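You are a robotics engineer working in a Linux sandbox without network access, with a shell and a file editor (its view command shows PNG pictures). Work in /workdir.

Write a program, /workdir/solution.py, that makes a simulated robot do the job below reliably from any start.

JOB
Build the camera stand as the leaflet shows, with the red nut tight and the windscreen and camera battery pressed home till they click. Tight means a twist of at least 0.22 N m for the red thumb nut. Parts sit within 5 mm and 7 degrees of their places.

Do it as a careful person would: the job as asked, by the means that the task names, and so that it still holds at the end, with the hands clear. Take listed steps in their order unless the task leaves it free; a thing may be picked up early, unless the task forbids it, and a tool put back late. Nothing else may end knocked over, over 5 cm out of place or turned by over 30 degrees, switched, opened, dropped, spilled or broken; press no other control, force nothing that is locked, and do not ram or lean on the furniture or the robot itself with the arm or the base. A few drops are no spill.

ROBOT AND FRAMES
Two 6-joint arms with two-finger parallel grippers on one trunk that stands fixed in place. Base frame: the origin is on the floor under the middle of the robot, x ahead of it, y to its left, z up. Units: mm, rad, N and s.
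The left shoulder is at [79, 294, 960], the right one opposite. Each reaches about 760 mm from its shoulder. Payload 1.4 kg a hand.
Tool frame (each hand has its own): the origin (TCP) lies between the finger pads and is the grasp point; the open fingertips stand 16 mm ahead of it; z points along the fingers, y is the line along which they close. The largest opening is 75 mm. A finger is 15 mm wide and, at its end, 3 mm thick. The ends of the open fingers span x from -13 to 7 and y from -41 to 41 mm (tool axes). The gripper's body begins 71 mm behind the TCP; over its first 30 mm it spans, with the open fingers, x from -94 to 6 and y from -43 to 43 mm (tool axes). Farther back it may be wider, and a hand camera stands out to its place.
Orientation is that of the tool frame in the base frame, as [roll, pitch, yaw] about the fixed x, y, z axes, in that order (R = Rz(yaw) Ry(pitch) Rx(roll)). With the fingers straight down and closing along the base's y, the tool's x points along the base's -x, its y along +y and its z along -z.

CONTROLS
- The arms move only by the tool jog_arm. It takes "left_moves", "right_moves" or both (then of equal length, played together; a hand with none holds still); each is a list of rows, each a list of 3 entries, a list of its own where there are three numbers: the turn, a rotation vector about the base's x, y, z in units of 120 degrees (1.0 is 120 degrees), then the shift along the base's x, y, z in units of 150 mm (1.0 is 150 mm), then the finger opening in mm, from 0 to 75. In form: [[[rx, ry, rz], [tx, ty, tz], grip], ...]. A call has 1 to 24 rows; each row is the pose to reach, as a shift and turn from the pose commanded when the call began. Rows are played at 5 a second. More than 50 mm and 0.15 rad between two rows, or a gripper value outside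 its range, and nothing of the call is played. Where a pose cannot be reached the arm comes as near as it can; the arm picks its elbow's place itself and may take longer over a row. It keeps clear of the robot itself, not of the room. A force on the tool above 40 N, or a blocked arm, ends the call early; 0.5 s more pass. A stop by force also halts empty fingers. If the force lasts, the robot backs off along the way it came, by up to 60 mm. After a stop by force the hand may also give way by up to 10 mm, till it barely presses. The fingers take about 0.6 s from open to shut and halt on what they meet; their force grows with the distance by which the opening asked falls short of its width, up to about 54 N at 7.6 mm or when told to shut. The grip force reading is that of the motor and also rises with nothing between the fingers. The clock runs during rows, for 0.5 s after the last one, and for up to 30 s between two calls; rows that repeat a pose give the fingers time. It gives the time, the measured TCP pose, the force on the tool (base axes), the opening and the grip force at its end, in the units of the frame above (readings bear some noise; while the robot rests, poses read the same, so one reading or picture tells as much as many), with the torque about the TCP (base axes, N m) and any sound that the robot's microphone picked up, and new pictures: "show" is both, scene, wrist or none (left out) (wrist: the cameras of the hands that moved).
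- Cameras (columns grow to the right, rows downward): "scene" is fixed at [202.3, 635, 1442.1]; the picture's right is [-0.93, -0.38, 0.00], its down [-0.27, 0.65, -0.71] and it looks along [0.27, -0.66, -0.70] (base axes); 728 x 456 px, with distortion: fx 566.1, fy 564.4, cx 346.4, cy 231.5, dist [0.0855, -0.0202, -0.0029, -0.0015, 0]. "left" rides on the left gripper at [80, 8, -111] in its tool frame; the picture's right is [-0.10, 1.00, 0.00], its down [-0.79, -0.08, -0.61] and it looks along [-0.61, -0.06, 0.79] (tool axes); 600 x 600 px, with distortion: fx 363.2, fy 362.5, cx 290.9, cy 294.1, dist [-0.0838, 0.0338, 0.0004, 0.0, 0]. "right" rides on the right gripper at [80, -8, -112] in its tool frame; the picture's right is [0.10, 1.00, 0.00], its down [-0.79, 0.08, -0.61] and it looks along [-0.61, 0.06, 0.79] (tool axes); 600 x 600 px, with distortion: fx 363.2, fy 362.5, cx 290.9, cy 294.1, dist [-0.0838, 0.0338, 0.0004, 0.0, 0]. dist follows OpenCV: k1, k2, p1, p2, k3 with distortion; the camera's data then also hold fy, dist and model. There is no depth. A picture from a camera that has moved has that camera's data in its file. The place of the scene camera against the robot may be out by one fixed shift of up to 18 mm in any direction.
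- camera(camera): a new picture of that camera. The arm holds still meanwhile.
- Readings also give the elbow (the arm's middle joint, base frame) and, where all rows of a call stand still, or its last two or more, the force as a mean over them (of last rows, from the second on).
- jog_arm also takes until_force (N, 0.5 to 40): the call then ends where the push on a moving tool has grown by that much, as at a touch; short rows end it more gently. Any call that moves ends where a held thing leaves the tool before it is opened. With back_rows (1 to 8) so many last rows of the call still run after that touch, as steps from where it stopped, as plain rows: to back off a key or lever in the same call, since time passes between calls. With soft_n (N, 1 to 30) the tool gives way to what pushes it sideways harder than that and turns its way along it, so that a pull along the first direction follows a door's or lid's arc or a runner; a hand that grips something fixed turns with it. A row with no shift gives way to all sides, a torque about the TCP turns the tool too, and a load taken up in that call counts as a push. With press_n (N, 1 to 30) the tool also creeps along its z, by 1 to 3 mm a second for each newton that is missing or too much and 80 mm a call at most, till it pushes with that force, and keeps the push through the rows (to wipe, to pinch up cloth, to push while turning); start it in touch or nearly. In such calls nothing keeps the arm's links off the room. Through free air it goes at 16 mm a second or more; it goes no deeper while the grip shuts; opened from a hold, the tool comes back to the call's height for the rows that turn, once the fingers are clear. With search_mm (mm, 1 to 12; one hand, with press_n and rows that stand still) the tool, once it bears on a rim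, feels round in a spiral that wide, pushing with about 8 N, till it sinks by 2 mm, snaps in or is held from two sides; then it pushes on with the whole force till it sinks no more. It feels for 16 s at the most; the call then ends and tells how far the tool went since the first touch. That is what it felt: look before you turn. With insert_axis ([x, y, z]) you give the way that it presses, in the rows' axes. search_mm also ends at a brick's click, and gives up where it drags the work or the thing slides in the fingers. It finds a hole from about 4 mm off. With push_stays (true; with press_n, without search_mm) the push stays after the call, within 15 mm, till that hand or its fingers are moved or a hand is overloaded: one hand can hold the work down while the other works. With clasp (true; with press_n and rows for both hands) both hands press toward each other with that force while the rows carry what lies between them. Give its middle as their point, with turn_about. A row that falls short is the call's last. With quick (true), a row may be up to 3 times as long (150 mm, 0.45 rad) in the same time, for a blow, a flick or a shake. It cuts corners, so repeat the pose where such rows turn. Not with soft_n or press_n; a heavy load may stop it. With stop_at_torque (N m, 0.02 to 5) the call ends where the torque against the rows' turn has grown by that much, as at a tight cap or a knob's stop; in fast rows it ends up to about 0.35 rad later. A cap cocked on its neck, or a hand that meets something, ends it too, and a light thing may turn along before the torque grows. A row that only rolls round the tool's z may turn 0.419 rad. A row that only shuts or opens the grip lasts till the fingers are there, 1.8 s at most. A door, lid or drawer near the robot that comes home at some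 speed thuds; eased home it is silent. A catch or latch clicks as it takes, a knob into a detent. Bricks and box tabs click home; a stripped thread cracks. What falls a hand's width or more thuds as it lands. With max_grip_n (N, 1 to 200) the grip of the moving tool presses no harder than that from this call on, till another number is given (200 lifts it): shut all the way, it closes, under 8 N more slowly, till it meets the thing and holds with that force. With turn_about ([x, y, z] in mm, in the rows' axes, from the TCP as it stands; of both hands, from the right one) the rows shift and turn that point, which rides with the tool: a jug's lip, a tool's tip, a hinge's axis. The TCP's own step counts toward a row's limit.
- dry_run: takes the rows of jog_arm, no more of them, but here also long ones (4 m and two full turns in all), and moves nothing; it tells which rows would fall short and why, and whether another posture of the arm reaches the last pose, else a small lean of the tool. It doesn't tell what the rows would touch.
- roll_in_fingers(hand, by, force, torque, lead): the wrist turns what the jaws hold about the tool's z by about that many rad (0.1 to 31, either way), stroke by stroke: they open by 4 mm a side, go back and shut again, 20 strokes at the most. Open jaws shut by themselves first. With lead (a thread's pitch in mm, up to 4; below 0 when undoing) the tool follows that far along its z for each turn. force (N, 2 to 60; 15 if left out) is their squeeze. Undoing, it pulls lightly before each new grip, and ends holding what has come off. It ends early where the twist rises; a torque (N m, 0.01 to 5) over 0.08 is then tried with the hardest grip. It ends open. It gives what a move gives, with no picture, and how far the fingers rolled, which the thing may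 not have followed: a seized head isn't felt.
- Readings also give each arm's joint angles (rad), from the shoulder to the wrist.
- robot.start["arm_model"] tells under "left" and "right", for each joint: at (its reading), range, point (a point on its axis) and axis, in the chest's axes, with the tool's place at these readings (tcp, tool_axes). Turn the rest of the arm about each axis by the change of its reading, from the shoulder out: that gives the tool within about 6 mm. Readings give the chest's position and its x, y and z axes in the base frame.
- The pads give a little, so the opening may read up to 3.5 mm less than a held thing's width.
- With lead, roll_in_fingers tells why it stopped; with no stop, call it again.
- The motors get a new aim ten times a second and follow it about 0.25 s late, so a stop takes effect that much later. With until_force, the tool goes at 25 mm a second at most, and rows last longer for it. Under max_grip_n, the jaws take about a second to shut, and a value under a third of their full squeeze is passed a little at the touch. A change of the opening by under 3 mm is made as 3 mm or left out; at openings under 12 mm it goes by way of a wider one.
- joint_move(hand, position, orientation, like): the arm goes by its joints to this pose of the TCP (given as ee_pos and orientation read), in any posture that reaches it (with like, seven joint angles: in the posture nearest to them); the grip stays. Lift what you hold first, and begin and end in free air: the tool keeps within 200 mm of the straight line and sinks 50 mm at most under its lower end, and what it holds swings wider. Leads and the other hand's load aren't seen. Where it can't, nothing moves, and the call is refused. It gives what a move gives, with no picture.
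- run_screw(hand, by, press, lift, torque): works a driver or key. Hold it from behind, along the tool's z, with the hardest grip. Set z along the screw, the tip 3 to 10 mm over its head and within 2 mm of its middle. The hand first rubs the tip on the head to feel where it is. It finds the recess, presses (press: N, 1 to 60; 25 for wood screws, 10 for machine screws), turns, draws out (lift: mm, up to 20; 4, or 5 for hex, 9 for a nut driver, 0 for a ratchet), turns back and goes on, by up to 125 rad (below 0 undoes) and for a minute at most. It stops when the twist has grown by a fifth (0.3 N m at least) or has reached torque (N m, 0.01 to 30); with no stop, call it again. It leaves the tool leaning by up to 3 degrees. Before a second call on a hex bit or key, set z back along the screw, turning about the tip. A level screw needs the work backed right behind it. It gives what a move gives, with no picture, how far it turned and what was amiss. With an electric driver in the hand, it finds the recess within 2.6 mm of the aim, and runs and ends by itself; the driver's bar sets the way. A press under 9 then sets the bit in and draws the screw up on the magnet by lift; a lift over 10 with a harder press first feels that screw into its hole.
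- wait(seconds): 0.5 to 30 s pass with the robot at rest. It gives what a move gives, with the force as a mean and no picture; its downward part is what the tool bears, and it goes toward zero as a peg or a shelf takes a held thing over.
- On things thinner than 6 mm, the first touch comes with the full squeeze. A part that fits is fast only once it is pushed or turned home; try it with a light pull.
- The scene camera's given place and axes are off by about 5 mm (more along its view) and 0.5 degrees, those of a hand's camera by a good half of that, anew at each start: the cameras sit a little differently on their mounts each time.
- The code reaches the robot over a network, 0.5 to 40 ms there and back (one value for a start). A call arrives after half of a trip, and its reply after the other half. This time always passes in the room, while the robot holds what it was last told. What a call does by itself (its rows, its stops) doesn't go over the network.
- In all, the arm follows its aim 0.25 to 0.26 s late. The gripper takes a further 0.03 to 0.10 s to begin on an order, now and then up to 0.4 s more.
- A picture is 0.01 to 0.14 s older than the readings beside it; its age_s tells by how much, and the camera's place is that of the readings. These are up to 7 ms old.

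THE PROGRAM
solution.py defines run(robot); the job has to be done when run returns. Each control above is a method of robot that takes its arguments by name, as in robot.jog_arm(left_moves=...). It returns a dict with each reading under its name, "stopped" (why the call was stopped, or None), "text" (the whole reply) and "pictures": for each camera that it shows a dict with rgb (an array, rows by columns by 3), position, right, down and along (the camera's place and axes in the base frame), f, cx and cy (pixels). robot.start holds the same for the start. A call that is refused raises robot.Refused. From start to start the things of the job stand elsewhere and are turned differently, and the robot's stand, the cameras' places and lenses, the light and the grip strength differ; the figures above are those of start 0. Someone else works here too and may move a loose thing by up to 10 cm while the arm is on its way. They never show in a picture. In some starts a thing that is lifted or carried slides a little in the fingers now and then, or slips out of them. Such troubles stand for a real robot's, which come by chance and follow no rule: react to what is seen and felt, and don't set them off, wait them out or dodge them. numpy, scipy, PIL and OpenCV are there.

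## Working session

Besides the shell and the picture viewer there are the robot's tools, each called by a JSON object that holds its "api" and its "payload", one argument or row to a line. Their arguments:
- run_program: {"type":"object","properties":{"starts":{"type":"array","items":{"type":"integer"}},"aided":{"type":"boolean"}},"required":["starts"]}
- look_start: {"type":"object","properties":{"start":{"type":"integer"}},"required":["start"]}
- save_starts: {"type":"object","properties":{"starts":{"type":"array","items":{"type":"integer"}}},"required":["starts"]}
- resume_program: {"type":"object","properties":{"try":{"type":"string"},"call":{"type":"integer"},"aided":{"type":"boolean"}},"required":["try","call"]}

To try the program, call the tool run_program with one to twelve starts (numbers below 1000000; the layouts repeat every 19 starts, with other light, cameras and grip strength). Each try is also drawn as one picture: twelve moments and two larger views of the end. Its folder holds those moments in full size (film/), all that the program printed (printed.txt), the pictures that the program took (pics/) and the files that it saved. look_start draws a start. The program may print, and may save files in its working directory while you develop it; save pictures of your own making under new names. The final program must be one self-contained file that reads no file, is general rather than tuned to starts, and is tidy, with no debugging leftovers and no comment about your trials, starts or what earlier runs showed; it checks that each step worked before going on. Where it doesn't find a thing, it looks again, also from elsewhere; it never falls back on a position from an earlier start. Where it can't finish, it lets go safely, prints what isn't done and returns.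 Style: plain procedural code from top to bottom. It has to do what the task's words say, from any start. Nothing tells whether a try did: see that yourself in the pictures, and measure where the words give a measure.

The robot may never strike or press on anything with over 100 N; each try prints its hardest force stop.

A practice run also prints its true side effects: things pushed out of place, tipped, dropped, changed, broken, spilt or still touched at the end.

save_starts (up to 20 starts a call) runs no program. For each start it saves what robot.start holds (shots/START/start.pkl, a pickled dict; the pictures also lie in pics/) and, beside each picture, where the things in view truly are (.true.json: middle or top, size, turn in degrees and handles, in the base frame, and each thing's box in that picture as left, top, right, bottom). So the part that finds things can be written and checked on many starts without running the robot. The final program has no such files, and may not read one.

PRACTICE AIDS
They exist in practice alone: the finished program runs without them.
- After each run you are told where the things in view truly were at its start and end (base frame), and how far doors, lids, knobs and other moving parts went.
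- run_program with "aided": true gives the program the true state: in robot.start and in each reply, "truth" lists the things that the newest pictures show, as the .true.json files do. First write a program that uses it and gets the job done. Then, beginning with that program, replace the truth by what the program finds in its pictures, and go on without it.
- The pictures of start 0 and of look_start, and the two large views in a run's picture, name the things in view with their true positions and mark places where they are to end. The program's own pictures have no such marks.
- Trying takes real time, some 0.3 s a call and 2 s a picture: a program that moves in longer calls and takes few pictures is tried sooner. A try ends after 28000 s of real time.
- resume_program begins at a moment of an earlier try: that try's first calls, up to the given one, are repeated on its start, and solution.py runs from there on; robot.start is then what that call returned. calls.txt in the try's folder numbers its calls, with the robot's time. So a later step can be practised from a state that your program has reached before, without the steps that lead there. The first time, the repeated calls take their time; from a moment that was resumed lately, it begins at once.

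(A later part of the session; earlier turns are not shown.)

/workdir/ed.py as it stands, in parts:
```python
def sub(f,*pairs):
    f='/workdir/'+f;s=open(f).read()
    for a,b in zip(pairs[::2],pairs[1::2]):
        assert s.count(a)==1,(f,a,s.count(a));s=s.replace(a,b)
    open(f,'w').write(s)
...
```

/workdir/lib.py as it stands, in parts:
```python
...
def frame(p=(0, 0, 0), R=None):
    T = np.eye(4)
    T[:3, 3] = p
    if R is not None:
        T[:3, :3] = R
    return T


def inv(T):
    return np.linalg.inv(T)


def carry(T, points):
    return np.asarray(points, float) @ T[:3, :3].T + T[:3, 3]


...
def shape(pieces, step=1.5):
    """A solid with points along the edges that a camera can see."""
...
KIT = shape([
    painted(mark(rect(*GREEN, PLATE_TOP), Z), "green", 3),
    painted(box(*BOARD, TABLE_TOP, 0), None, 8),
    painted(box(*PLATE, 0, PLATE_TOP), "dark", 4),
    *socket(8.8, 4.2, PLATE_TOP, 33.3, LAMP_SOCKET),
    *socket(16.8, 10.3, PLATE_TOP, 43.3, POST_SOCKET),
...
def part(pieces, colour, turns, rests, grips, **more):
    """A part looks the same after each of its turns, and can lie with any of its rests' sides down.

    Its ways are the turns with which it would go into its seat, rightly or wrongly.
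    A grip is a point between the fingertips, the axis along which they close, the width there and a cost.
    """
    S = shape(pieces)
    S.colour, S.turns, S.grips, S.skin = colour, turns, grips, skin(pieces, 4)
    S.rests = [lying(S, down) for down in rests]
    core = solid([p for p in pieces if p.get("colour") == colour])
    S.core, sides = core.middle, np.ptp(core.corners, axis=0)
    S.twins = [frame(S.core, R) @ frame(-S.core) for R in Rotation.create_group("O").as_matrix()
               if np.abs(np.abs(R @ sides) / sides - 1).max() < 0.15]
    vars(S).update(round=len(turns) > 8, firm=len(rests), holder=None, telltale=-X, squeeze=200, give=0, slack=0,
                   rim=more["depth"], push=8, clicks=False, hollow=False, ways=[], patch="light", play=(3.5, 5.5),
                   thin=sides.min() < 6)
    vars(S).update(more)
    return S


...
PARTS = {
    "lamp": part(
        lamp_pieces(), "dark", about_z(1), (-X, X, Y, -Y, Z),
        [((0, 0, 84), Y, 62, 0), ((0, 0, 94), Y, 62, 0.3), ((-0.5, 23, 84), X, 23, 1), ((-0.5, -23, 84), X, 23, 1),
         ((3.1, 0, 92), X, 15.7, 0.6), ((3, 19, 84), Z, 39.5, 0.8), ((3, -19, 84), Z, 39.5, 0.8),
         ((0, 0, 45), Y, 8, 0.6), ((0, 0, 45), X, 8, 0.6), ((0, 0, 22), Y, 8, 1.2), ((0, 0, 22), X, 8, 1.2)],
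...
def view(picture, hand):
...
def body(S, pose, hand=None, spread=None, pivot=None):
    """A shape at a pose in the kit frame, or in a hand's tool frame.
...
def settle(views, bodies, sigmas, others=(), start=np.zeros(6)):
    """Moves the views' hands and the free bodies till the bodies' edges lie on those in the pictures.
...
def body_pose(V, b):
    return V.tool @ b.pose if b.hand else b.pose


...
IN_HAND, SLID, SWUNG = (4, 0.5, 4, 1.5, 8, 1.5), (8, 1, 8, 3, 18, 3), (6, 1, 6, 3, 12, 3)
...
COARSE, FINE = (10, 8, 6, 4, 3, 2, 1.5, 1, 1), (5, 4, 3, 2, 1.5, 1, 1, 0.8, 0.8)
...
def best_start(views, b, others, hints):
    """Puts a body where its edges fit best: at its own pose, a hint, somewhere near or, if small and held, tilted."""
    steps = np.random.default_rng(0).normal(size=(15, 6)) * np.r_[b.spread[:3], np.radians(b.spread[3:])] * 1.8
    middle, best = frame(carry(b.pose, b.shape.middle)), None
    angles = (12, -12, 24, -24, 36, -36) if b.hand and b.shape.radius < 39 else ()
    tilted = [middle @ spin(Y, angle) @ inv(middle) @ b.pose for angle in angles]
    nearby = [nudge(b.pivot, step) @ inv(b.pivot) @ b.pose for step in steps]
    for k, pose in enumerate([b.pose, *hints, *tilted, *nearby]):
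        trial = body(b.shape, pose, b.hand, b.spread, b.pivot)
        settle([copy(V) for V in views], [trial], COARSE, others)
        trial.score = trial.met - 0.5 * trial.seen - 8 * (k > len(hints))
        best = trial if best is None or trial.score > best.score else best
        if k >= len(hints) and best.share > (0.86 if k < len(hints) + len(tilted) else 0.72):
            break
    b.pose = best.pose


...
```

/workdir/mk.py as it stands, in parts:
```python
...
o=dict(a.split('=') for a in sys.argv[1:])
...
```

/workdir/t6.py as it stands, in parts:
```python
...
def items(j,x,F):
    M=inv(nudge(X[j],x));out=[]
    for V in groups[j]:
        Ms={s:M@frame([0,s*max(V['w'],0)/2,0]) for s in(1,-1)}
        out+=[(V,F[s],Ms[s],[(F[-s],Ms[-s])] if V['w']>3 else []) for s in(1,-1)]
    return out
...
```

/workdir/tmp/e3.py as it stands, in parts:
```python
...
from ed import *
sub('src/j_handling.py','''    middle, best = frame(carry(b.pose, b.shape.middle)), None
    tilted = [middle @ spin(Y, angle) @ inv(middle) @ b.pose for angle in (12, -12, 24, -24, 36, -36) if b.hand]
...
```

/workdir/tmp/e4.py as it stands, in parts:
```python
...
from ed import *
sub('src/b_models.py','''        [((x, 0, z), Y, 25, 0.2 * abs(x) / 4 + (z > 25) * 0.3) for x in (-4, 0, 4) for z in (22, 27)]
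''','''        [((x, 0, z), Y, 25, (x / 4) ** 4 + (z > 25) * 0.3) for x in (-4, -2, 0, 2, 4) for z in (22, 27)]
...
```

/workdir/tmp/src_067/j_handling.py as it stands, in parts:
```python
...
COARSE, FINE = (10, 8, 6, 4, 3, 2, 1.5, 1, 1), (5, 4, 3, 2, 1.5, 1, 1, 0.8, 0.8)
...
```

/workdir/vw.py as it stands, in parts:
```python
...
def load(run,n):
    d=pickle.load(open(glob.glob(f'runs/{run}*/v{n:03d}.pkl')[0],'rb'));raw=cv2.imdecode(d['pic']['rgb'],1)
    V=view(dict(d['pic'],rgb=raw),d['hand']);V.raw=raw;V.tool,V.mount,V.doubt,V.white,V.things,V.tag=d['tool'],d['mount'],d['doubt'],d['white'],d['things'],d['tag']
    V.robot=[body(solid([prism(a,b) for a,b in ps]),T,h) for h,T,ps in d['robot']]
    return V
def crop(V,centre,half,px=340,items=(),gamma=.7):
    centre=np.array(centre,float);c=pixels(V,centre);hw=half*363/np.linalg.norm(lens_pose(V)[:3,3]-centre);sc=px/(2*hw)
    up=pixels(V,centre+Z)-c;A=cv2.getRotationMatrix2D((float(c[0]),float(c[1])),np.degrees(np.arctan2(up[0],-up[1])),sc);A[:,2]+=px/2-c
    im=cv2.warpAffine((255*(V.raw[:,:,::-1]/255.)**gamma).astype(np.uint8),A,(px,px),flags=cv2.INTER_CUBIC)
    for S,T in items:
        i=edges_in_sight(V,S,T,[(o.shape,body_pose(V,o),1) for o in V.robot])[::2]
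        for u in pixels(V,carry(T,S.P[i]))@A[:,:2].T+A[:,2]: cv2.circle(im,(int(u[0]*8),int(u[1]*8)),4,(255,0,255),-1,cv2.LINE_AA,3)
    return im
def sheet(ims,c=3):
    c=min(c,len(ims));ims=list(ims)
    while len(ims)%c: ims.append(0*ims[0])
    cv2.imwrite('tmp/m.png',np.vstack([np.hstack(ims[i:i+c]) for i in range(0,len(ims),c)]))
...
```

```bash
cd /workdir; python mk.py stop=post; cat src/e_hands.py | sed -n 1,105p; cat src/g_looking.py
```

```text
# ---------------------------------------------------------------- where the hands truly are

# An arm's errors: offsets of its joints, their sag, the kit's place against the arm, and the joints' play.
OFFSETS, SAG, STAND, PLAY = slice(0, 6), slice(6, 12), slice(12, 18), slice(18, 24)
USUAL_ERRORS = np.r_[np.zeros(6), np.radians([0, 0.55, 0.15, 0.45, 0, 0]), np.zeros(12)]
ERROR_SIZES = np.r_[np.radians([1, 1.2, 1.2, 2.5, 2.5, 2.5]), np.radians([0.01, 0.3, 0.3, 0.4, 0.3, 0.1]),
                    12, 12, 7, np.radians([0.3, 0.3, 2]), np.radians([0.05, 0.08, 0.08, 0.15, 0.15, 0.15])]
BACKLASH = np.radians(0.09)
PICTURE_ERROR = np.diag(np.r_[0.25, 0.25, 0.25, np.radians([0.05, 0.05, 0.05])] ** 2)


def new_hand(name, reading):
    hand = SimpleNamespace(name=name, errors=USUAL_ERRORS, doubt=np.diag(ERROR_SIZES ** 2), kit=None, mount=None,
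                           mount_share=-1, white=None, grip=WIDEST, load=None, held_width=0, leans=False, shunned=[])
    take_reading(hand, reading)
    hand.aim, hand.q_seen = hand.read, hand.q
    return hand


def take_reading(hand, reading):
    hand.read = frame(reading[hand.name + "_ee_pos"],
                      Rotation.from_euler("xyz", reading[hand.name + "_orientation"]).as_matrix())
    hand.q = backward(hand.name, hand.read)[0]
    hand.width = max(reading[hand.name + "_width"], 0)
    hand.force = np.array(reading.get(hand.name + "_mean force", reading[hand.name + "_wrist_force"]))
    hand.torque = np.array(reading[hand.name + "_wrist_torque"])


def play_left(hand, q):
    """The share of the joints' play, as last seen, that still holds at these angles."""
    return np.exp(-np.abs(q - hand.q_seen) / 0.25)


def joint_errors(hand, q, errors):
    T, joints = forward(hand.name, q)
    lever = (T @ [-40, 0, -110, 1])[:, None, :3] - joints[:, [0, 0, 1, 2, 3, 3]]
    left = np.cross(Z, unit(joints[:, 0] - [60, 300 * SIDE[hand.name], 960]))
    axes = np.stack([0 * left, left, left, left, np.cross(left, unit(joints[:, 3] - joints[:, 2])), T[:, :3, 2]], 1)
    moments = (np.cross(Z, lever) * axes).sum(2) / [1, 400, 300, 150, 100, 10]
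    return errors[..., OFFSETS] + errors[..., SAG] * moments + errors[..., PLAY] * play_left(hand, q)


def kit_pose(hand):
    """The kit frame in the base frame, as this arm finds it."""
    return nudge(hand.kit, hand.errors[STAND])


def posture(hand):
    return hand.q + joint_errors(hand, hand.q, hand.errors)[0]


def tool_pose(hand):
    return inv(kit_pose(hand)) @ forward(hand.name, posture(hand))[0][0]


def postures_for(hand, poses):
    return backward(hand.name, kit_pose(hand) @ poses)


def readings_for(hand, q):
    """The poses that are read when the arm truly has these postures."""
    first = q - joint_errors(hand, q, hand.errors)
    return forward(hand.name, q - joint_errors(hand, first, hand.errors))[0]


def expect(hand, V):
    """Gives a new view the pose that the arm's known errors lead one to expect, and its doubt."""
    keep = np.ones(24)
    keep[PLAY] = play_left(hand, hand.q)
    hand.errors, hand.q_seen = hand.errors * keep, hand.q
    hand.doubt = hand.doubt * np.outer(keep, keep) + np.diag((1 - keep ** 2) * ERROR_SIZES ** 2)
    trials = hand.errors + 1e-3 * np.diag(ERROR_SIZES)
    q = np.tile(hand.q, (24, 1))
    poses = forward(hand.name, q + joint_errors(hand, q, trials))[0]
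    V.tool, V.mount = tool_pose(hand), hand.mount
    slopes = np.array([gap(V.tool, inv(nudge(hand.kit, e[STAND])) @ T) for e, T in zip(trials, poses)]).T
    slopes /= 1e-3 * ERROR_SIZES
    V.doubt = slopes @ hand.doubt @ slopes.T + np.outer(slopes[:, 0], slopes[:, 0]) * BACKLASH ** 2 + PICTURE_ERROR
    V.gain = hand.doubt @ slopes.T @ inv(V.doubt)


def learn(hand, V):
    """Takes what a fitted view shows into the arm's errors."""
    hand.errors = hand.errors + V.gain @ V.went
    hand.doubt = hand.doubt - V.gain @ (V.doubt - V.left) @ V.gain.T
    V.doubt = V.left


def fit_mount(hand, V):
    """Finds where the camera sits on its hand from the outlines of the fingers, unless that is known better."""
    V = copy(V)
    V.tool, V.mount = inv(hand.read) @ V.given, np.eye(4)
    V.doubt = np.diag([3, 3, 5] + [0.004] * 3) ** 2
    fingers = [body(shape(f[:2]), frame(side * hand.width / 2 * Y)) for side, f in FINGERS.items()]
    for b in fingers:
        b.shape.sharp[:] = False
        b.shape.N1[b.shape.P[:, 2] < -45] = b.shape.N2[b.shape.P[:, 2] < -45] = 0
    for shift in sorted(product((0, -3, 3, -6, 6), (0, -3, 3, -6, 6), (0, -7, 7, -14, 14)), key=np.linalg.norm):
        trial = copy(V)
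        settle([trial], fingers, (4, 3, 2, 2, 1.5, 1, 1, 0.7, 0.7), start=np.r_[shift, 0, 0, 0])
        share = np.mean([b.share for b in fingers])
        if share > hand.mount_share + 0.02:
            hand.mount, hand.mount_share = trial.tool, share


# ---------------------------------------------------------------- looking

GAZE = unit(np.array([0, -0.33, 1.0]))
BOARD_POINTS = np.array([p for p in level_grid(BOARD, 15, 0).reshape(-1, 3) if not within(PLATE, p, 15)])


def body_pose(V, b):
    return V.tool @ b.pose if b.hand else b.pose


def robot_bodies(job, V):
    """The grippers and links as bodies that may hide things."""
    found = []
    for hand in job.hands.values():
        own = V.hand == hand.name
        (fingers, pose), (links, back) = arm_solids(hand, bare=own)
        found += [body(fingers, np.eye(4), hand.name)] if own else [body(fingers, pose), body(links, back)]
    return found


def things_as_seen(job, views, skip=()):
    own = {V.hand for V in views}
    return [b if b.hand in own else body(b.shape, place_of(job, b)) for name, b in job.things.items()
            if name in PARTS and name not in skip]


def snap(job, hand):
    return view(job.robot.camera(camera=hand.name)["pictures"][hand.name], hand.name)


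def fit_kit(V, others, sigmas, start=np.zeros(6)):
    trial, kit = copy(V), body(KIT, np.eye(4))
    settle([trial], [kit], sigmas, others, start)
    trial.share, trial.seen, trial.met = kit.share, kit.seen, kit.met
    return trial


def look(job, hand, V=None):
    """Takes a picture and finds from the kit's edges where it was taken from."""
    V = V or snap(job, hand)
    expect(hand, V)
    V.robot, others = robot_bodies(job, V), things_as_seen(job, [V])
    best = fit_kit(V, others, (6, 5, 4, 3, 2, 1.5, 1, 1))
    if best.share < 0.72 and best.seen > 80:
        unsure, wide, chance = copy(hand), copy(V), np.random.default_rng(0)
        unsure.doubt = hand.doubt + np.diag(np.r_[np.zeros(18), np.full(6, 0.012 ** 2)])
        expect(unsure, wide)
        for _ in range(14):
            start = chance.multivariate_normal(np.zeros(6), wide.doubt)
            trial = fit_kit(wide, others, (14, 10, 7, 5, 3, 2, 1.5, 1, 1), start)
            if trial.share > best.share + 0.1 and trial.seen > 0.7 * best.seen:
                best, hand.doubt = trial, unsure.doubt if trial.share > 0.55 else hand.doubt
            if best.share > 0.72:
                break
    V.share = best.share
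    if best.share > 0.55:
        learn(hand, best)
        V = best
    board = BOARD_POINTS[in_sight(V, BOARD_POINTS, [(b.shape, body_pose(V, b), 3) for b in V.robot + others])]
    if len(board) > 40 or hand.white is None:
        hand.white = np.median(sample(V.rgb, pixels(V, board)) if len(board) else V.rgb.reshape(-1, 3), 0)
    V.white = hand.white
    return V


def viewpoint(job, hand, points, distances, cost=None, skip=(), keep_off=()):
    """A tool pose from which the hand's camera sees the points.

    The cost rates the directions toward the camera; the arm keeps off the given solids as well as it can.
    """
    target = points.mean(0)
    headings, rolls = np.radians(np.arange(0, 360, 15)), np.radians(np.arange(0, 360, 30))
    heading, rise, span, roll = (a.ravel() for a in np.meshgrid(
        headings, np.radians([12, 25, 40, 55, 70]), distances, rolls))
    back = np.c_[np.cos(rise) * np.cos(heading), np.cos(rise) * np.sin(heading), np.sin(rise)]
    level = unit(np.cross(Z, back))
    right = np.cos(roll)[:, None] * level + np.sin(roll)[:, None] * np.cross(back, level)
    lenses = np.tile(np.eye(4), (len(back), 1, 1))
    lenses[:, :3, :3] = np.stack([right, np.cross(right, back), -back], 2) @ np.array([X, np.cross(GAZE, X), GAZE])
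    lenses[:, :3, 3] = target + span[:, None] * back
    poses = lenses @ inv(hand.mount)
    q = postures_for(hand, poses)
    costs = (0.15 * np.linalg.norm(q - posture(hand), axis=1) + 3 * np.maximum(0, 0.35 - leeway(q))
             + 0.004 * np.abs(span - distances[0]) + (0 if cost is None else cost(back)))
    for T in hand.shunned:
        costs += 2.5 * alike(poses, T, 80, 25)
    order = np.argsort(costs)
    order = order[leeway(q[order]) > 0.1]
    solids, screens = obstacles(job, hand), obstacles(job, hand, (*skip, "unknown"))
    best = np.inf, None
    for batch in batches(order, 60):
        if not len(batch) or costs[batch[0]] > best[0]:
            break
        spare = clearance(hand, q[batch], keep_off, WIDEST)
        fits = (spare > -2) & (clearance(hand, q[batch], solids, WIDEST, load_skin(job, hand)) > 20)
        for k, crowding in zip(batch[fits], np.maximum(0, 20 - spare[fits])):
            eye = lenses[k, :3, 3]
            covered = np.any([hidden(S, carry(inv(T), points), carry(inv(T), eye), 0) for S, T in screens], 0)
            best = min(best, (costs[k] + 3 * covered.mean() + 0.05 * crowding, poses[k]), key=lambda choice: choice[0])
    if best[1] is None:
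        raise Trouble(f"the {hand.name} camera finds no place to look from")
    return best[1]


def from_above(back):
    return 3 * (1 - back[:, 2])


def aslant(back):
    return 3 * np.abs(back[:, 2] - 0.65)


def look_at(job, points, distances, cost, skip=()):
    """Looks at points with the hand on their side of the table."""
    hand = job.hands["left" if carry(kit_pose(job.hands["left"]), points.mean(0))[1] > 0 else "right"]
    park(job, job.hands[OTHER[hand.name]])
    travel(job, hand, viewpoint(job, hand, points, distances, cost, skip), WIDEST)
    return look(job, hand)


def greenness(V):
    r, g, b = V.rgb.transpose(2, 0, 1)
    return np.clip((g - np.maximum(r, b)) / (g + 15), 0, 0.25)


def fit_plate(job, hand, V):
    """Finds the kit from the plate's green patch in this view, and learns the arm's errors from it."""
    V.tool, V.mount = tool_pose(hand), hand.mount
    green = greenness(V)
    outlines = cv2.findContours((green > 0.11).astype(np.uint8), cv2.RETR_EXTERNAL, cv2.CHAIN_APPROX_NONE)[0]
    patch = shape([*KIT.pieces[:1], painted(box(*PLATE, 0, PLATE_TOP), None, 1000)])
    for outline in sorted(outlines, key=cv2.contourArea, reverse=True)[:2]:
        middle, sides, angle = cv2.minAreaRect(on_level(V, outline[:, 0], PLATE_TOP)[:, :2].astype(np.float32))
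        if not (85 < min(sides) < 140 and 150 < max(sides) < 220):
            continue
        heading = (angle + (90 if sides[0] > sides[1] else 0) + 90) % 180 - 90
        trial = copy(hand)
        trial.kit = kit_pose(hand) @ frame((*middle, 0)) @ spin(Z, heading) @ frame((-np.mean(GREEN[:2]), 0, 0))
        rough = copy(V)
        rough.tone = cv2.merge([200 * green] * 3)
        expect(trial, rough)
        settle([rough], [body(patch, np.eye(4))], (20, 15, 10, 6, 4, 3, 2, 1.5),
               [body(gripper(hand.width, True), np.eye(4), hand.name)])
        learn(trial, rough)
        job.hands[hand.name] = trial
        fitted = look(job, trial, V)
        if fitted.share > 0.6:
            return fitted
        job.hands[hand.name] = hand
    return None


def find_kit(job, name):
    """Lets one hand look over the table till it has the plate well in view."""
    for x, y in ((0, 0), (0, 0), (0, 130), (0, -130), (-90, 0), (90, 0), (0, 250), (0, -250)):
        hand = job.hands[name]
        patch = carry(frame((x - 20, y, PLATE_TOP)), square(50, 80, 0))
        travel(job, hand, viewpoint(job, hand, patch, (400, 450), from_above), WIDEST)
        V = snap(job, hand)
        fit_mount(hand, V)
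        V = fit_plate(job, hand, V)
        if V:
            return V
    raise Trouble("the stand plate is not to be found")
```

{"api": "run_program", "payload": {
  "starts": [329]
}}

```text
start 329: the program ran to its end; ended at 417 s after 208 calls; force stops 0; side effects: none; picture: runs/073_start329/film.png
truly, at the start (base frame, mm): silver post middle [553.0, 275.0, 839.0], turned -90.0 degrees; blue camera arm middle [409.0, 429.0, 754.0], turned -172.0 degrees; black camera middle [291.0, 38.0, 774.0], turned -162.0 degrees; small lamp middle [594.0, 152.0, 757.0], turned -13.0 degrees; white diffuser middle [478.0, -155.0, 770.0], turned -90.0 degrees; silver microphone middle [568.0, -170.0, 789.0], turned -90.0 degrees; red thumb nut middle [300.0, 191.0, 756.0], turned -31.0 degrees; yellow camera battery middle [369.0, -220.0, 749.0], turned 46.0 degrees; orange windscreen middle [299.0, 104.0, 759.0], turned 86.0 degrees; stand plate middle [448.0, 100.0, 767.0], turned -90.0 degrees; grey kit board middle [458.0, 100.0, 755.0], turned -90.0 degrees
truly, at the end (base frame, mm): silver post middle [510.0, 100.0, 847.0], turned -90.0 degrees; blue camera arm middle [409.0, 429.0, 754.0], turned -172.0 degrees; black camera middle [291.0, 38.0, 774.0], turned -161.0 degrees; small lamp middle [509.0, 176.0, 805.0], turned -90.0 degrees; white diffuser middle [503.0, 176.0, 845.0], turned -90.0 degrees; silver microphone middle [510.0, 24.0, 797.0], turned -49.0 degrees; red thumb nut middle [300.0, 191.0, 756.0], turned -31.0 degrees; yellow camera battery middle [369.0, -221.0, 749.0], turned 46.0 degrees; orange windscreen middle [510.0, 24.0, 836.0], turned 45.0 degrees; stand plate middle [448.0, 100.0, 767.0], turned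 -90.0 degrees; grey kit board middle [458.0, 100.0, 755.0], turned -90.0 degrees; stand leaflet middle [738.0, 100.0, 873.0], turned -90.0 degrees
```

```bash
cd /workdir && grep -n "STATE post" -A40 runs/073_start329/log.txt | cut -c1-220; cat src/f_motion.py | sed -n 1,143p
```

```text
113:[177 365s] STATE post 177
114-[177 365s] make_sure post [511] [-1.0, 1.0] calls 0 changed False
115-[177 365s] take post left w20.0 slant[0. 0. 0.]0 p[102.5 175.1  96.3] tilt75 az-0 grasp [ 2.6  0.  95.7] [-1.   0.  -0.3]
116-[179 373s] o058 l kit0.81 (0.8 -1.5 0.4|-0.2 -0.1 -0.2) post 0.95/252 (0.0 0.0 -0.2|-0.0 -0.2 -0.0)
117-[185 381s] o059 l kit1.00 (-0.3 -0.0 -0.6|0.0 0.1 -0.0) post 0.88/132 (-0.1 0.0 0.2|0.1 0.3 0.0)
118-[185 381s] put_in post p[ 60.6  -0.  102.7] tilt73 az-0
119-[189 391s] o061 l kit1.00 (-0.0 0.3 -0.2|0.0 0.0 0.0) r kit0.79 (-0.0 0.8 0.1|0.1 -0.1 0.1) post 0.81/362 (0.2 0.0 0.3|-0.2 -0.2 -0.1)
120-[189 391s] misfit 41.3 (7.2 -2.4 1.3|-1.2 -2.8 0.1) F [-0.7  0.3  0.8]
121-[191 396s] home_in 2 (0.2 -0.7 -1.6|-0.0 0.1 0.0)
122-[193 396s] o063 l kit0.00 (-0.1 0.0 -0.1|0.0 0.0 0.0) r kit0.80 (-0.3 0.5 -0.2|0.0 -0.0 0.1) post 0.90/352 (-0.0 -0.1 0.2|0.4 -0.0 0.1)
123-[193 396s] misfit 41.3 (-0.5 -0.6 1.7|0.1 0.4 0.1) F [-0.1 -0.6  0.8]
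124-[196 403s]   lean 2 tip [70.5  0.9 27.2] F [-5.1  1.5  8. ]
125-[197 404s]   lean 4 tip [67.7  0.8 25.3] F [ 4.1 -2.1 -4.9]
126-[198 406s]   lean 4 tip [66.5  0.2 22.9] F [ 2.4 -0.   1.8]
127-[199 408s]   lean 6 tip [66.5  0.1 21. ] F [ 3.  -0.4  1.6]
128-[200 410s]   lean 6 tip [64.4  0.3 16.3] F [4.8 0.8 1. ]
129-[202 413s] sink 9 reached 3.0 (1.3 1.3 2.7|-0.3 -0.2 0.0) F [1.1 1.  2.7]
130-[204 413s] o065 l kit0.83 (0.4 -0.3 0.5|-0.0 -0.1 -0.0) r kit0.82 (-0.2 0.4 -0.4|-0.0 -0.0 0.0) post 0.89/257 (-0.1 -0.1 0.1|0.4 -0.0 0.0)
131-[204 413s] misfit 0 (1.2 0.1 -4.2|0.6 -1.1 0.0) F [1.1 1.  2.7]
132-[204 413s] let_go F [1.1 1.  2.7] slack (-0.8 -0.7 0.4|0.2 0.2 -0.2)
133-[208 416s] o067 l kit0.80 (0.4 0.3 -0.3|0.1 0.1 0.0) r kit0.86 (-0.1 0.2 -0.1|0.0 0.0 0.0) post 0.96/447 (-0.0 0.0 0.0|0.0 0.0 -0.1)
134-[208 416s] DONE post offset 0.8 mm 0.4 deg
135-[208 416s] STATE end 208
136-[208 416s] END real 253 s


# ---------------------------------------------------------------- free room

SHELF = solid([box(-200, 163, -600, 600, 600, 872), box(-200, 135, -420, 420, 600, 925)])
LINK_RADIUS = 48.0


def place_of(job, b):
    return tool_pose(job.hands[b.hand]) @ b.pose if b.hand else b.pose


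def arm_solids(hand, q=None, opening=None, bare=False):
    """The gripper and the links of an arm, each with its pose in the kit frame."""
    T, joints = forward(hand.name, posture(hand) if q is None else q)
    back = inv(kit_pose(hand))
    links = solid([limb(a, b, LINK_RADIUS - 6) for a, b in zip(joints[0], joints[0, 1:])])
    return [(gripper(hand.width if opening is None else opening, bare), back @ T[0]), (links, back)]


def obstacles(job, hand, skip=(), other_arm=True):
    found = [(S, np.eye(4)) for S in (*FIXTURES, LEAFLET, TRAY)] + [(SHELF, inv(kit_pose(hand)))]
    found += [(b.shape, place_of(job, b)) for name, b in job.things.items()
              if name not in skip and b.hand != hand.name]
    return found + (arm_solids(job.hands[OTHER[hand.name]]) if other_arm else [])


def room(points, solids, cap=30.0, floor=True):
    """For each set of points, their least distance from the solids; the ground counts as a little farther."""
    flat = points.reshape(-1, 3)
    least = np.minimum(flat[:, 2] - ground(flat, 3) + 2.5, cap) if floor else np.full(len(flat), cap)
    x, y, z = np.ascontiguousarray(flat.T)
    for S, pose in solids:
        corners = carry(pose, S.corners)
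        low, high = corners.min(0) - cap, corners.max(0) + cap
        near = np.flatnonzero((x > low[0]) & (x < high[0]) & (y > low[1]) & (y < high[1])
                              & (z > low[2]) & (z < high[2]))
        if len(near):
            least[near] = np.minimum(least[near], distance(S, carry(inv(pose), flat[near])))
    return least.reshape(points.shape[:-1]).min(-1)


def spread_over(poses, points):
    return points @ poses[:, :3, :3].transpose(0, 2, 1) + poses[:, None, :3, 3]


def clearance(hand, q, solids, opening, load=None):
    """How near the arm comes to the solids in each posture."""
    T, joints = forward(hand.name, q)
    back = inv(kit_pose(hand))
    links = np.concatenate([np.linspace(joints[:, k], joints[:, k + 1], n, axis=1)[:, skip:]
                            for k, n, skip in ((0, 6, 3), (1, 7, 1), (2, 3, 1), (3, 2, 1))], 1)
    fingers = np.vstack([points + side * opening / 2 * Y for side, points in FINGER_SKIN.items()])
    least = np.minimum(room(spread_over(back @ T, fingers), solids),
                       room(spread_over(back @ T, PALM_SKIN), solids, 34) - 4)
    if load is not None:
        least = np.minimum(least, room(spread_over(back @ T, load), solids))
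    return np.minimum(least, room(carry(back, links), solids, 30 + LINK_RADIUS) - LINK_RADIUS)


def load_skin(job, hand):
    b = job.things.get(hand.load)
    return None if b is None else carry(b.pose, b.shape.skin[::3])


# ---------------------------------------------------------------- moving

def absorb(job, reply):
    for hand in job.hands.values():
        take_reading(hand, reply)
    job.heard += reply["text"].lower()


def play(job, hand, poses, may_stop=False, **options):
    """Sends the tool through poses, given as they are read. Tells whether it was stopped on the way."""
    poses = [T for a, b in zip([hand.aim, *poses], poses) for T in steps_to(a, apart(a, b), 45, 0.14)]
    for k in range(0, len(poses), 24):
        steps = [apart(hand.aim, T) for T in poses[k:k + 24]]
        rows = [[(s[3:] / np.radians(120)).tolist(), (s[:3] / 150).tolist(), float(hand.grip)] for s in steps]
        reply = job.robot.jog_arm(**{hand.name + "_moves": rows}, **options)
        absorb(job, reply)
        aim, short = poses[k:k + 24][-1], "out of reach" in reply["text"]
        bumped, hand.leans = "leant on" in reply["text"] and not hand.leans, "leant on" in reply["text"]
        hand.aim = hand.read if reply["stopped"] or short and size(apart(hand.read, aim))[0] > 6 else aim
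        if hand.load and hand.grip == 0 and lost_load(hand, reply):
            name, hand.load = hand.load, None
            forget(job, name)
            raise Trouble(f"the {name} slipped out of the {hand.name} hand")
        if reply["stopped"]:
            if may_stop:
                return True
            raise Trouble(f"the {hand.name} arm was stopped: {reply['stopped']}")
        if bumped or short and size(apart(hand.read, aim))[0] > (6 if "other arm" in reply["text"] else 20):
            raise Trouble(f"the {hand.name} arm does not get through")
    return False


def forget(job, name):
    """Strikes a part from those whose places are known, and notes where to look for it first."""
    job.lost[name] = place_of(job, job.things.pop(name))


def lost_load(hand, reply):
    return hand.width < min(2, hand.held_width / 3) or "left the" in str(reply["stopped"])


def steps_to(start, step, length, angle=0.1):
    count = int(max(size(step)[0] / length, np.linalg.norm(step[3:]) / angle)) + 1
    return [shove(start, step * k / count) for k in range(1, count + 1)]


def reading_at(hand, pose):
    q = postures_for(hand, pose)
    if leeway(q)[0] < -0.06:
        raise Trouble(f"a pose is out of the {hand.name} arm's reach")
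    return readings_for(hand, q)[0]


def glide(job, hand, pose, length=12.0, hold=1, **options):
    """Moves the tool in a straight line by as much as it is away from the pose."""
    poses = steps_to(hand.aim, apart(hand.read, reading_at(hand, pose)), length)
    return play(job, hand, poses + poses[-1:] * hold, **options)


def withdraw(job, hand, pose, length):
    """Glides to a pose or, at the end of its reach, as far toward it as the arm goes."""
    if leeway(postures_for(hand, pose))[0] > -0.05:
        glide(job, hand, pose, length)
    else:
        shift = kit_pose(hand)[:3, :3] @ apart(tool_pose(hand), pose)[:3]
        play(job, hand, steps_to(hand.aim, np.r_[shift, 0, 0, 0], length))


def home_in(job, hand, pose, tip):
    """Brings a point that rides with the tool onto its place against the joints' friction, each time from above."""
    goal, lever = reading_at(hand, pose), frame(tip)
    for gain in (0.9, 0.6, 0.5):
        error = apart(hand.read @ lever, goal @ lever)
        if np.linalg.norm(error[:2]) < 0.7 and abs(error[2]) < 2 and size(error)[1] < 1:
            return
        aim = shove(hand.aim @ lever, gain * error) @ inv(lever)
        play(job, hand, steps_to(hand.aim, apart(hand.aim, raised(aim, 12)), 8)
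             + [raised(aim, height) for height in (12, 9, 6, 4, 2.5, 1.5, 0.7, 0)])
```

```bash
cd /workdir && python - <<'E'
from ed import sub
sub('src/b_models.py','thin=sides.min() < 6)','thin=sides.min() < 6, slender=sides.max() > 4 * np.median(sides))')
sub('src/j_handling.py','''    """Puts a body where its edges fit best: at its own pose, a hint, somewhere near or, if small and held, tilted."""''',
'''    """Puts a body where its edges fit best: at its own pose, a hint, somewhere near or, if held, slid or tilted."""''',
'''    tilted = [middle''','''    slid = [b.pose @ frame(shift * Z) for shift in range(-60, 61, 10) if shift and b.hand and b.shape.slender]
    tilted = [middle''',
'''enumerate([b.pose, *hints, *tilted, *nearby])''','''enumerate([b.pose, *hints, *slid, *tilted, *nearby])''',
'''        if k >= len(hints) and best.share > (0.86 if k < len(hints) + len(tilted) else 0.72):''',
'''        if k >= len(hints + slid) and best.share > (0.86 if k < len(hints + slid + tilted) else 0.72):''')
E
python mk.py; cat > k26.py <<'E'
"""axial slide: refit saved views of held post/mic from beliefs that are off along the axis"""
from vw import *
import lib,time
def groups(run):
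    out=[];fs=sorted(glob.glob(f'runs/{run}/v*.pkl'));obs={int(f[-7:-4]) for f in glob.glob(f'runs/{run}/o*.jpg')};g=[]
    for f in fs:
        d=pickle.load(open(f,'rb'));n=int(f[-7:-4])
        if not isinstance(d['tag'],list): g=[];continue
        g.append(n)
        if n in obs:
            name=d['tag'][-1]
            if name in('post','microphone') and d['things'][name][0] and len(d['tag'])==1: out.append((name,g))
            g=[]
    return out
def refit(views,name,off):
    h,pose,_=views[0].things[name];own=[V.hand for V in views]
    if h not in own: return None
    b=body(PARTS[name],pose@frame(off*Z),h,IN_HAND,np.eye(4))
    others=[body(KIT,np.eye(4))]+[body(PARTS[n],t[2]) for n,t in views[0].things.items() if n!=name]
    vs=[copy(V) for V in views];best_start(vs,b,others,[]);settle(vs,[b],FINE,others)
    return (inv(pose)@b.pose)[2,3],b.share,b.seen
if __name__=='__main__':
  offs=[float(a) for a in sys.argv[1].split(',')]
  for run in sys.argv[2:]:
    for name,g in groups(run):
        views=[load(run,n) for n in g];t=time.time();r=[refit(views,name,o) for o in offs]
        if r[0] is None: continue
        print(run,name[:4],g,'grip %.0f'%inv(views[0].things[name][1])[2,3],' '.join('%5.1f/%.2f'%x[:2] for x in r),r[0][2],'%.1fs'%((time.time()-t)/len(offs)),'BAD0'*int(abs(r[0][0])>2.5),'miss'*int(any(abs(x[0])>4 for x in r[1:])),flush=True)
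E
(timeout 500 python k26.py 0,15,33 $(ls runs | grep ^066_ | head -6) > tmp/a.txt 2>&1 & timeout 500 python k26.py 0,15,33 $(ls runs | grep ^066_ | tail -6) > tmp/b.txt 2>&1; wait); cat tmp/a.txt tmp/b.txt > tmp/c.txt; wc -l tmp/c.txt; grep -E "BAD0|miss|Error" tmp/c.txt | cut -c5-; head -8 tmp/c.txt
```

```text
106 tmp/c.txt
start274 micr [43, 44] grip 75   0.0/0.84  15.8/0.73   0.0/0.85 188 0.3s  miss
start274 micr [45, 46] grip 75   0.0/0.68  18.6/0.82  18.6/0.82 263 0.5s  miss
start274 post [67] grip 96  -0.0/0.94  15.0/0.90  -7.0/0.94 130 0.2s  miss
start275 micr [35, 36] grip 58 -15.4/0.69   0.2/0.68 -15.4/0.68 274 0.8s BAD0 miss
start275 post [60] grip 96  -0.0/0.87  -5.0/0.88 -17.0/0.88 143 0.2s  miss
start280 micr [39, 40] grip 68  -0.0/0.90  -0.0/0.90  26.2/0.69 130 0.4s  miss
start280 post [59] grip 96   0.0/0.94  -5.0/0.95 -16.7/0.93 152 0.2s  miss
start287 post [62, 63] grip 96 -16.9/0.78  -1.6/0.69   0.9/0.67 371 1.0s BAD0 
start287 post [66, 67] grip 97   6.9/0.76  11.3/0.76 -13.9/0.78 304 0.4s BAD0 miss
start291 micr [43, 44] grip 61  -0.0/0.94  14.6/0.77  -0.0/0.94 115 0.3s  miss
start291 post [63] grip 96  -0.0/0.96  14.2/0.89   3.0/0.96 146 0.2s  miss
start292 post [59] grip 96  -0.0/0.89   5.0/0.89  -7.0/0.89 148 0.2s  miss
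start293 micr [39, 40] grip 57   0.0/0.74 -16.6/0.87 -16.6/0.87 257 0.6s  miss
start293 micr [43, 44] grip 58   0.0/0.78  15.1/0.73 -15.1/0.78 145 0.7s  miss
start293 post [61] grip 96  -0.0/0.97   5.0/0.96  -7.0/0.96 136 0.3s  miss
start294 post [63] grip 96   0.0/0.92 -15.0/0.92   3.0/0.92 130 0.3s  miss
start311 micr [37, 38] grip 74  -0.0/0.90  -0.0/0.90  26.9/0.74 145 0.3s  miss
start312 micr [39, 40] grip 58  -0.0/0.74 -15.9/0.86  -0.0/0.75 254 0.3s  miss
start312 post [59] grip 96  -0.3/0.91  -4.9/0.91  -6.8/0.92 135 0.2s  miss
start312 post [62, 63] grip 94   0.0/0.83   0.0/0.84  20.0/0.72 431 0.8s  miss
start313 micr [40, 41] grip 58  -0.0/0.71   1.7/0.65 -15.3/0.66 248 0.7s  miss
start313 post [65] grip 96  -0.0/0.96   5.0/0.95  -7.0/0.95 135 0.2s  miss
066_start274 micr [40] grip 59   0.0/0.87  -0.0/0.87  -0.0/0.87 138 0.3s  
066_start274 micr [41, 42] grip 58   0.1/0.72   0.1/0.71   0.1/0.72 257 0.9s  
066_start274 micr [43, 44] grip 75   0.0/0.84  15.8/0.73   0.0/0.85 188 0.3s  miss
066_start274 micr [45, 46] grip 75   0.0/0.68  18.6/0.82  18.6/0.82 263 0.5s  miss
066_start274 micr [47, 48] grip 75  -0.0/0.87  -0.0/0.87  -0.0/0.86 149 0.3s  
066_start274 post [67] grip 96  -0.0/0.94  15.0/0.90  -7.0/0.94 130 0.2s  miss
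066_start274 post [68, 69] grip 94   0.4/0.89   3.4/0.81   0.7/0.88 454 0.8s  
066_start274 post [70, 71] grip 94  -0.5/0.89  -0.4/0.86  -0.4/0.85 453 0.9s  
```

```bash
cd /workdir && grep -E "287 post|274 micr" tmp/c.txt | cut -c5-; cat > k27.py <<'E'
from k26 import *
ims=[]
for run,name,g,off in (('066_start287','post',[62,63],-16.9),('066_start274','microphone',[45,46],18.6),('066_start275','microphone',[35,36],-15.4)):
    views=[load(run,n) for n in g];h,pose,T=views[0].things[name];V=views[1];S=PARTS[name]
    ims+=[crop(V,carry(T,35*Z),65,300,[(S,T@frame(o*Z))]) for o in (0,off)]
sheet(ims,6)
E
python k27.py
```

```text
start274 micr [40] grip 59   0.0/0.87  -0.0/0.87  -0.0/0.87 138 0.3s  
start274 micr [41, 42] grip 58   0.1/0.72   0.1/0.71   0.1/0.72 257 0.9s  
start274 micr [43, 44] grip 75   0.0/0.84  15.8/0.73   0.0/0.85 188 0.3s  miss
start274 micr [45, 46] grip 75   0.0/0.68  18.6/0.82  18.6/0.82 263 0.5s  miss
start274 micr [47, 48] grip 75  -0.0/0.87  -0.0/0.87  -0.0/0.86 149 0.3s  
start287 post [61] grip 96  -0.0/0.94   0.0/0.94   0.0/0.94 170 0.2s  
start287 post [62, 63] grip 96 -16.9/0.78  -1.6/0.69   0.9/0.67 371 1.0s BAD0 
start287 post [64, 65] grip 96  -0.0/0.87  -0.0/0.87  -0.0/0.87 423 0.5s  
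start287 post [66, 67] grip 97   6.9/0.76  11.3/0.76 -13.9/0.78 304 0.4s BAD0 miss
```

View /workdir/tmp/m.png

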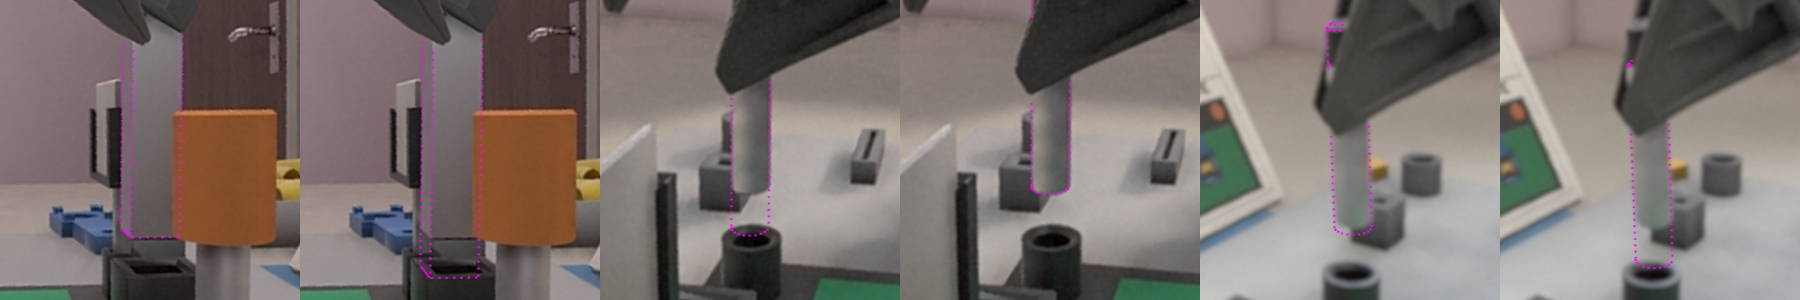

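```bash
cd /workdir && python - <<'E'
from ed import sub
sub('src/j_handling.py','''    slid = [b.pose @ frame(shift * Z) for shift in range(-60, 61, 10) if shift and b.hand and b.shape.slender]
''','''    shifts = range(15, 75, 8) if b.hand and b.shape.slender and len(views) == 1 else ()
    slid = [b.pose @ frame(-np.copysign(shift, body_pose(views[0], b)[2, 2]) * Z) for shift in shifts]
''')
E
python mk.py; cat > k28.py <<'E'
from k26 import *
import json
def scores(V,name,h,pose,others):
    out=[]
    for s in (0,*range(15,75,8)):
        b=body(PARTS[name],pose@frame(-np.copysign(s,(V.tool@pose)[2,2])*Z),h,IN_HAND,np.eye(4));settle([copy(V)],[b],COARSE,others)
        out.append((b.met-0.5*b.seen,b.share,(inv(pose)@b.pose)[2,3]))
    k=1+np.argmax([o[0] for o in out[1:]]);return out[0],out[k]
if sys.argv[1]=='real':
    W=load('073_start329',59);h,pose,_=W.things['post']
    for n in (196,200):
        j=json.load(open(f'runs/068_start329/pics/{n}_left.json'));raw=cv2.imread(f'runs/068_start329/pics/{n}_left.png')[:,:,::-1].copy()
        V=view(dict(j,rgb=raw),'left');V.raw=raw;V.tool,V.mount,V.doubt,V.white,V.robot=W.tool,W.mount,W.doubt,W.white,W.robot
        g=inv(pose);g[2,3]=73;p=inv(g)
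        print(n,np.array(scores(V,'post',h,p,[])))
else:
  for run in sys.argv[1:]:
    for name,g in groups(run):
        if len(g)>1: continue
        V=load(run,g[0]);h,pose,_=V.things[name]
        if h!=V.hand: continue
        others=[body(KIT,np.eye(4))]+[body(PARTS[n],t[2]) for n,t in V.things.items() if n!=name]
        a,b=scores(V,name,h,pose,others);print('%.1f'%(b[0]-a[0]),run,name[:4],g,'grip %.0f'%inv(pose)[2,3],np.array(a),np.array(b),flush=True)
E
python k28.py real; R=$(ls runs | grep -E "^0(5[0-6]|66)_"); echo $R | wc -w; (timeout 500 python k28.py $(echo "$R" | awk 'NR%2') > tmp/a.txt 2>&1 & timeout 500 python k28.py $(echo "$R" | awk 'NR%2==0') > tmp/b.txt 2>&1; wait); cat tmp/a.txt tmp/b.txt | sort -g -r > tmp/c.txt; wc -l < tmp/c.txt; head -14 tmp/c.txt; awk '{print $3,$6}' tmp/c.txt | sort | uniq -c | sort -k2,2 -k3,3n | awk '{printf "%s%s:%s ",$2,$3,$1}'
```

```text
196 [[ 37.5    0.77   1.58]
 [ 70.5    0.93 -54.98]]
200 [[ -1.     0.49  -0.1 ]
 [ 23.5    0.62 -38.17]]
85
148
35.5 054_start197 post [73] grip 147 [38.5   0.73 -1.25] [ 74.     0.95 -10.49]
9.5 054_start197 post [70] grip 88 [60.5   0.89 -0.  ] [ 70.     0.96 -22.49]
9.5 051_start172 post [61] grip 96 [50.5   0.85  0.05] [ 60.     0.88 -22.06]
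9.0 054_start197 post [71] grip 88 [60.    0.88  0.  ] [ 69.     0.95 -15.  ]
4.0 055_start212 micr [38] grip 60 [15.5   0.61  0.02] [ 19.5    0.66 -18.86]
2.5 056_start215 post [59] grip 96 [66.    0.94  0.  ] [ 68.5    0.91 -29.11]
2.0 056_start214 post [58] grip 96 [51.    0.91  0.02] [ 53.     0.91 -14.97]
2.0 053_start182 post [57] grip 96 [59.5   0.92  0.03] [ 61.5    0.93 -14.98]
1.5 066_start275 post [60] grip 96 [48.    0.83  0.06] [ 49.5    0.84 -14.92]
1.5 056_start219 post [61] grip 99 [62.    0.89 -0.21] [ 63.5    0.9  -14.99]
1.5 054_start191 post [57] grip 96 [52.    0.87  0.03] [ 53.5    0.88 -14.98]
1.0 066_start280 post [59] grip 96 [64.5   0.93  0.01] [ 65.5    0.93 -14.99]
1.0 055_start210 post [57] grip 96 [66.5   0.94  0.  ] [ 67.5    0.95 -15.  ]
0.5 056_start220 post [61] grip 96 [56.    0.89  0.04] [ 56.5    0.89 -14.97]
micr55:1 micr57:1 micr58:17 micr59:19 micr60:21 micr61:8 micr62:1 micr63:1 micr67:3 post88:2 post92:1 post94:2 post95:14 post96:51 post97:1 post99:3 post100:1 post147:1 
```

```bash
cd /workdir && grep -A22 "STATE post " runs/054_start197/log.txt | cut -c1-190; grep -A9 "STATE post " runs/051_start172/log.txt | cut -c1-190; cat > k27.py <<'E'
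from k26 import *
ims=[]
for run,name,g,off in (('054_start197','post',70,-22.5),('051_start172','post',61,-22),('054_start197','post',73,-10.5)):
    V=load(run,g);h,pose,T=V.things[name];S=PARTS[name]
    ims+=[crop(V,V.tool[:3,3],85,300,[(S,V.tool@pose@frame(o*Z))]) for o in (0,off)]
sheet(ims,6)
E
python k27.py
```

```text
[170 375s] STATE post 170
[170 375s] make_sure post [423] [1.0, -1.0] calls 0 changed False
[170 375s] take post left w20.0 slant[0. 0. 0.]0 p[102.2 175.   96.4] tilt60 az-0 grasp [ 2.3  0.  96.3] [-0.9  0.  -0.5]
[173 386s] o058 l kit0.77 (-0.4 -0.4 -0.6|-0.1 0.1 0.0) post 0.92/250 (0.0 0.0 -0.0|0.0 0.1 -0.1)
[179 394s] o059 l kit0.91 (-0.6 -1.4 -0.9|-0.0 0.2 -0.1) post 0.96/164 (-0.1 -0.0 0.2|-0.0 0.2 0.0)
[179 394s] put_in post p[ 59.4   0.1 102.3] tilt60 az-0
[183 404s] o061 l kit0.95 (-0.5 -1.2 0.2|0.0 -0.0 -0.2) r kit0.74 (0.3 0.0 0.1|0.1 -0.1 0.1) post 0.91/373 (0.1 -0.1 0.1|0.3 -0.1 0.2)
[183 404s] misfit 41.3 (6.2 -2.5 -12.1|-0.8 -1.4 1.0) F [-0.8  0.2  0.7]
[185 409s] home_in 2 (-0.4 0.3 -0.5|-0.0 -0.0 0.0)
[187 409s] o063 l kit0.95 (-0.2 -0.1 0.2|0.1 -0.1 0.0) r kit0.74 (0.2 -0.1 -0.1|0.0 0.0 0.1) post 0.89/357 (0.1 -0.1 0.3|0.6 -0.1 0.3)
[187 409s] misfit 41.3 (-1.1 0.2 -0.2|-0.0 0.4 -0.3) F [-0.3  0.6  0.7]
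[190 417s] home_in 3 (0.6 -0.5 -0.7|-0.1 -0.1 -0.0)
[192 417s] o065 l kit0.92 (-0.6 -0.7 -0.1|0.0 -0.0 -0.1) r kit0.76 (0.1 -0.0 -0.0|0.0 0.0 0.0) post 0.76/344 (-0.1 -0.2 0.2|1.0 0.1 0.6)
[192 417s] misfit 41.3 (-0.5 -0.2 -0.4|0.4 3.1 0.3) F [-0.5  0.2  1.2]
[193 420s] home_in 1 (-0.5 -0.4 0.1|-0.1 0.5 -0.2)
[195 420s] o067 l kit0.91 (-0.8 -1.4 0.2|-0.0 -0.0 -0.2) r kit0.79 (0.3 -0.1 -0.1|-0.0 0.0 0.0) post 0.76/352 (-0.0 -0.1 0.1|0.2 0.0 0.2)
[195 420s] misfit 41.3 (-0.5 0.1 -0.0|-0.0 0.9 1.2) F [ 0.6 -0.5  1. ]
[197 424s]   lean 2 tip [72.4  0.1 39.6] F [-4.4  1.3  8.6]
[198 426s]   lean 4 tip [71.1 -0.3 39.8] F [ 4.9 -2.6 -0.3]
[199 428s]   lean 6 tip [69.9 -1.7 39. ] F [0.1 1.5 0.4]
[200 430s]   lean 8 tip [69.  -1.9 38.3] F [0.9 2.6 2. ]
[202 434s] sink 7 reached 30.5 (4.7 0.4 31.3|-0.7 -2.7 -0.5) F [-3.4  1.2  0.9]
[204 434s] o069 l kit0.88 (0.1 0.7 0.2|0.0 -0.0 0.1) r kit0.72 (0.1 0.0 -0.2|-0.0 0.0 0.0) post 0.68/382 (-0.4 -0.4 -0.3|2.9 0.7 1.3)
[178 377s] STATE post 178
[178 377s] make_sure post [563] [-1.0, 1.0] calls 0 changed False
[179 382s] take post left w20.0 slant[0. 0. 0.]0 p[102.5 175.   95.7] tilt75 az-0 grasp [ 2.6  0.  95.7] [-1.   0.  -0.3]
[181 389s] o060 l kit0.89 (-0.0 -0.9 0.5|-0.1 -0.1 -0.1) post 0.88/239 (0.1 -0.0 -0.1|-0.0 -0.1 -0.1)
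[186 396s] o061 l kit0.00 (0.0 0.0 0.0|0.0 0.0 0.0) post 0.87/135 (-0.2 -0.0 0.7|-0.1 0.8 0.0)
[186 396s] put_in post p[ 59.2   0.  102.7] tilt71 az-0
[190 406s] o063 l kit0.00 (-1.0 -1.3 -0.0|-0.0 0.0 -0.2) r kit0.73 (0.5 -1.2 -0.7|0.0 -0.1 -0.0) post 0.91/422 (-0.1 -0.0 0.2|0.4 -0.0 0.1)
[190 406s] misfit 41.3 (0.1 -3.0 7.3|-0.7 0.7 -0.4) F [-0.5 -0.5  0.7]
[193 414s] home_in 3 (0.3 -0.1 -0.8|-0.2 -0.2 0.1)
[195 414s] o065 l kit0.00 (-0.8 -0.7 0.1|0.0 0.0 -0.1) r kit0.78 (0.2 -0.8 -0.3|0.0 0.0 0.0) post 0.91/434 (-0.1 0.0 0.1|0.1 -0.0 0.0)
```

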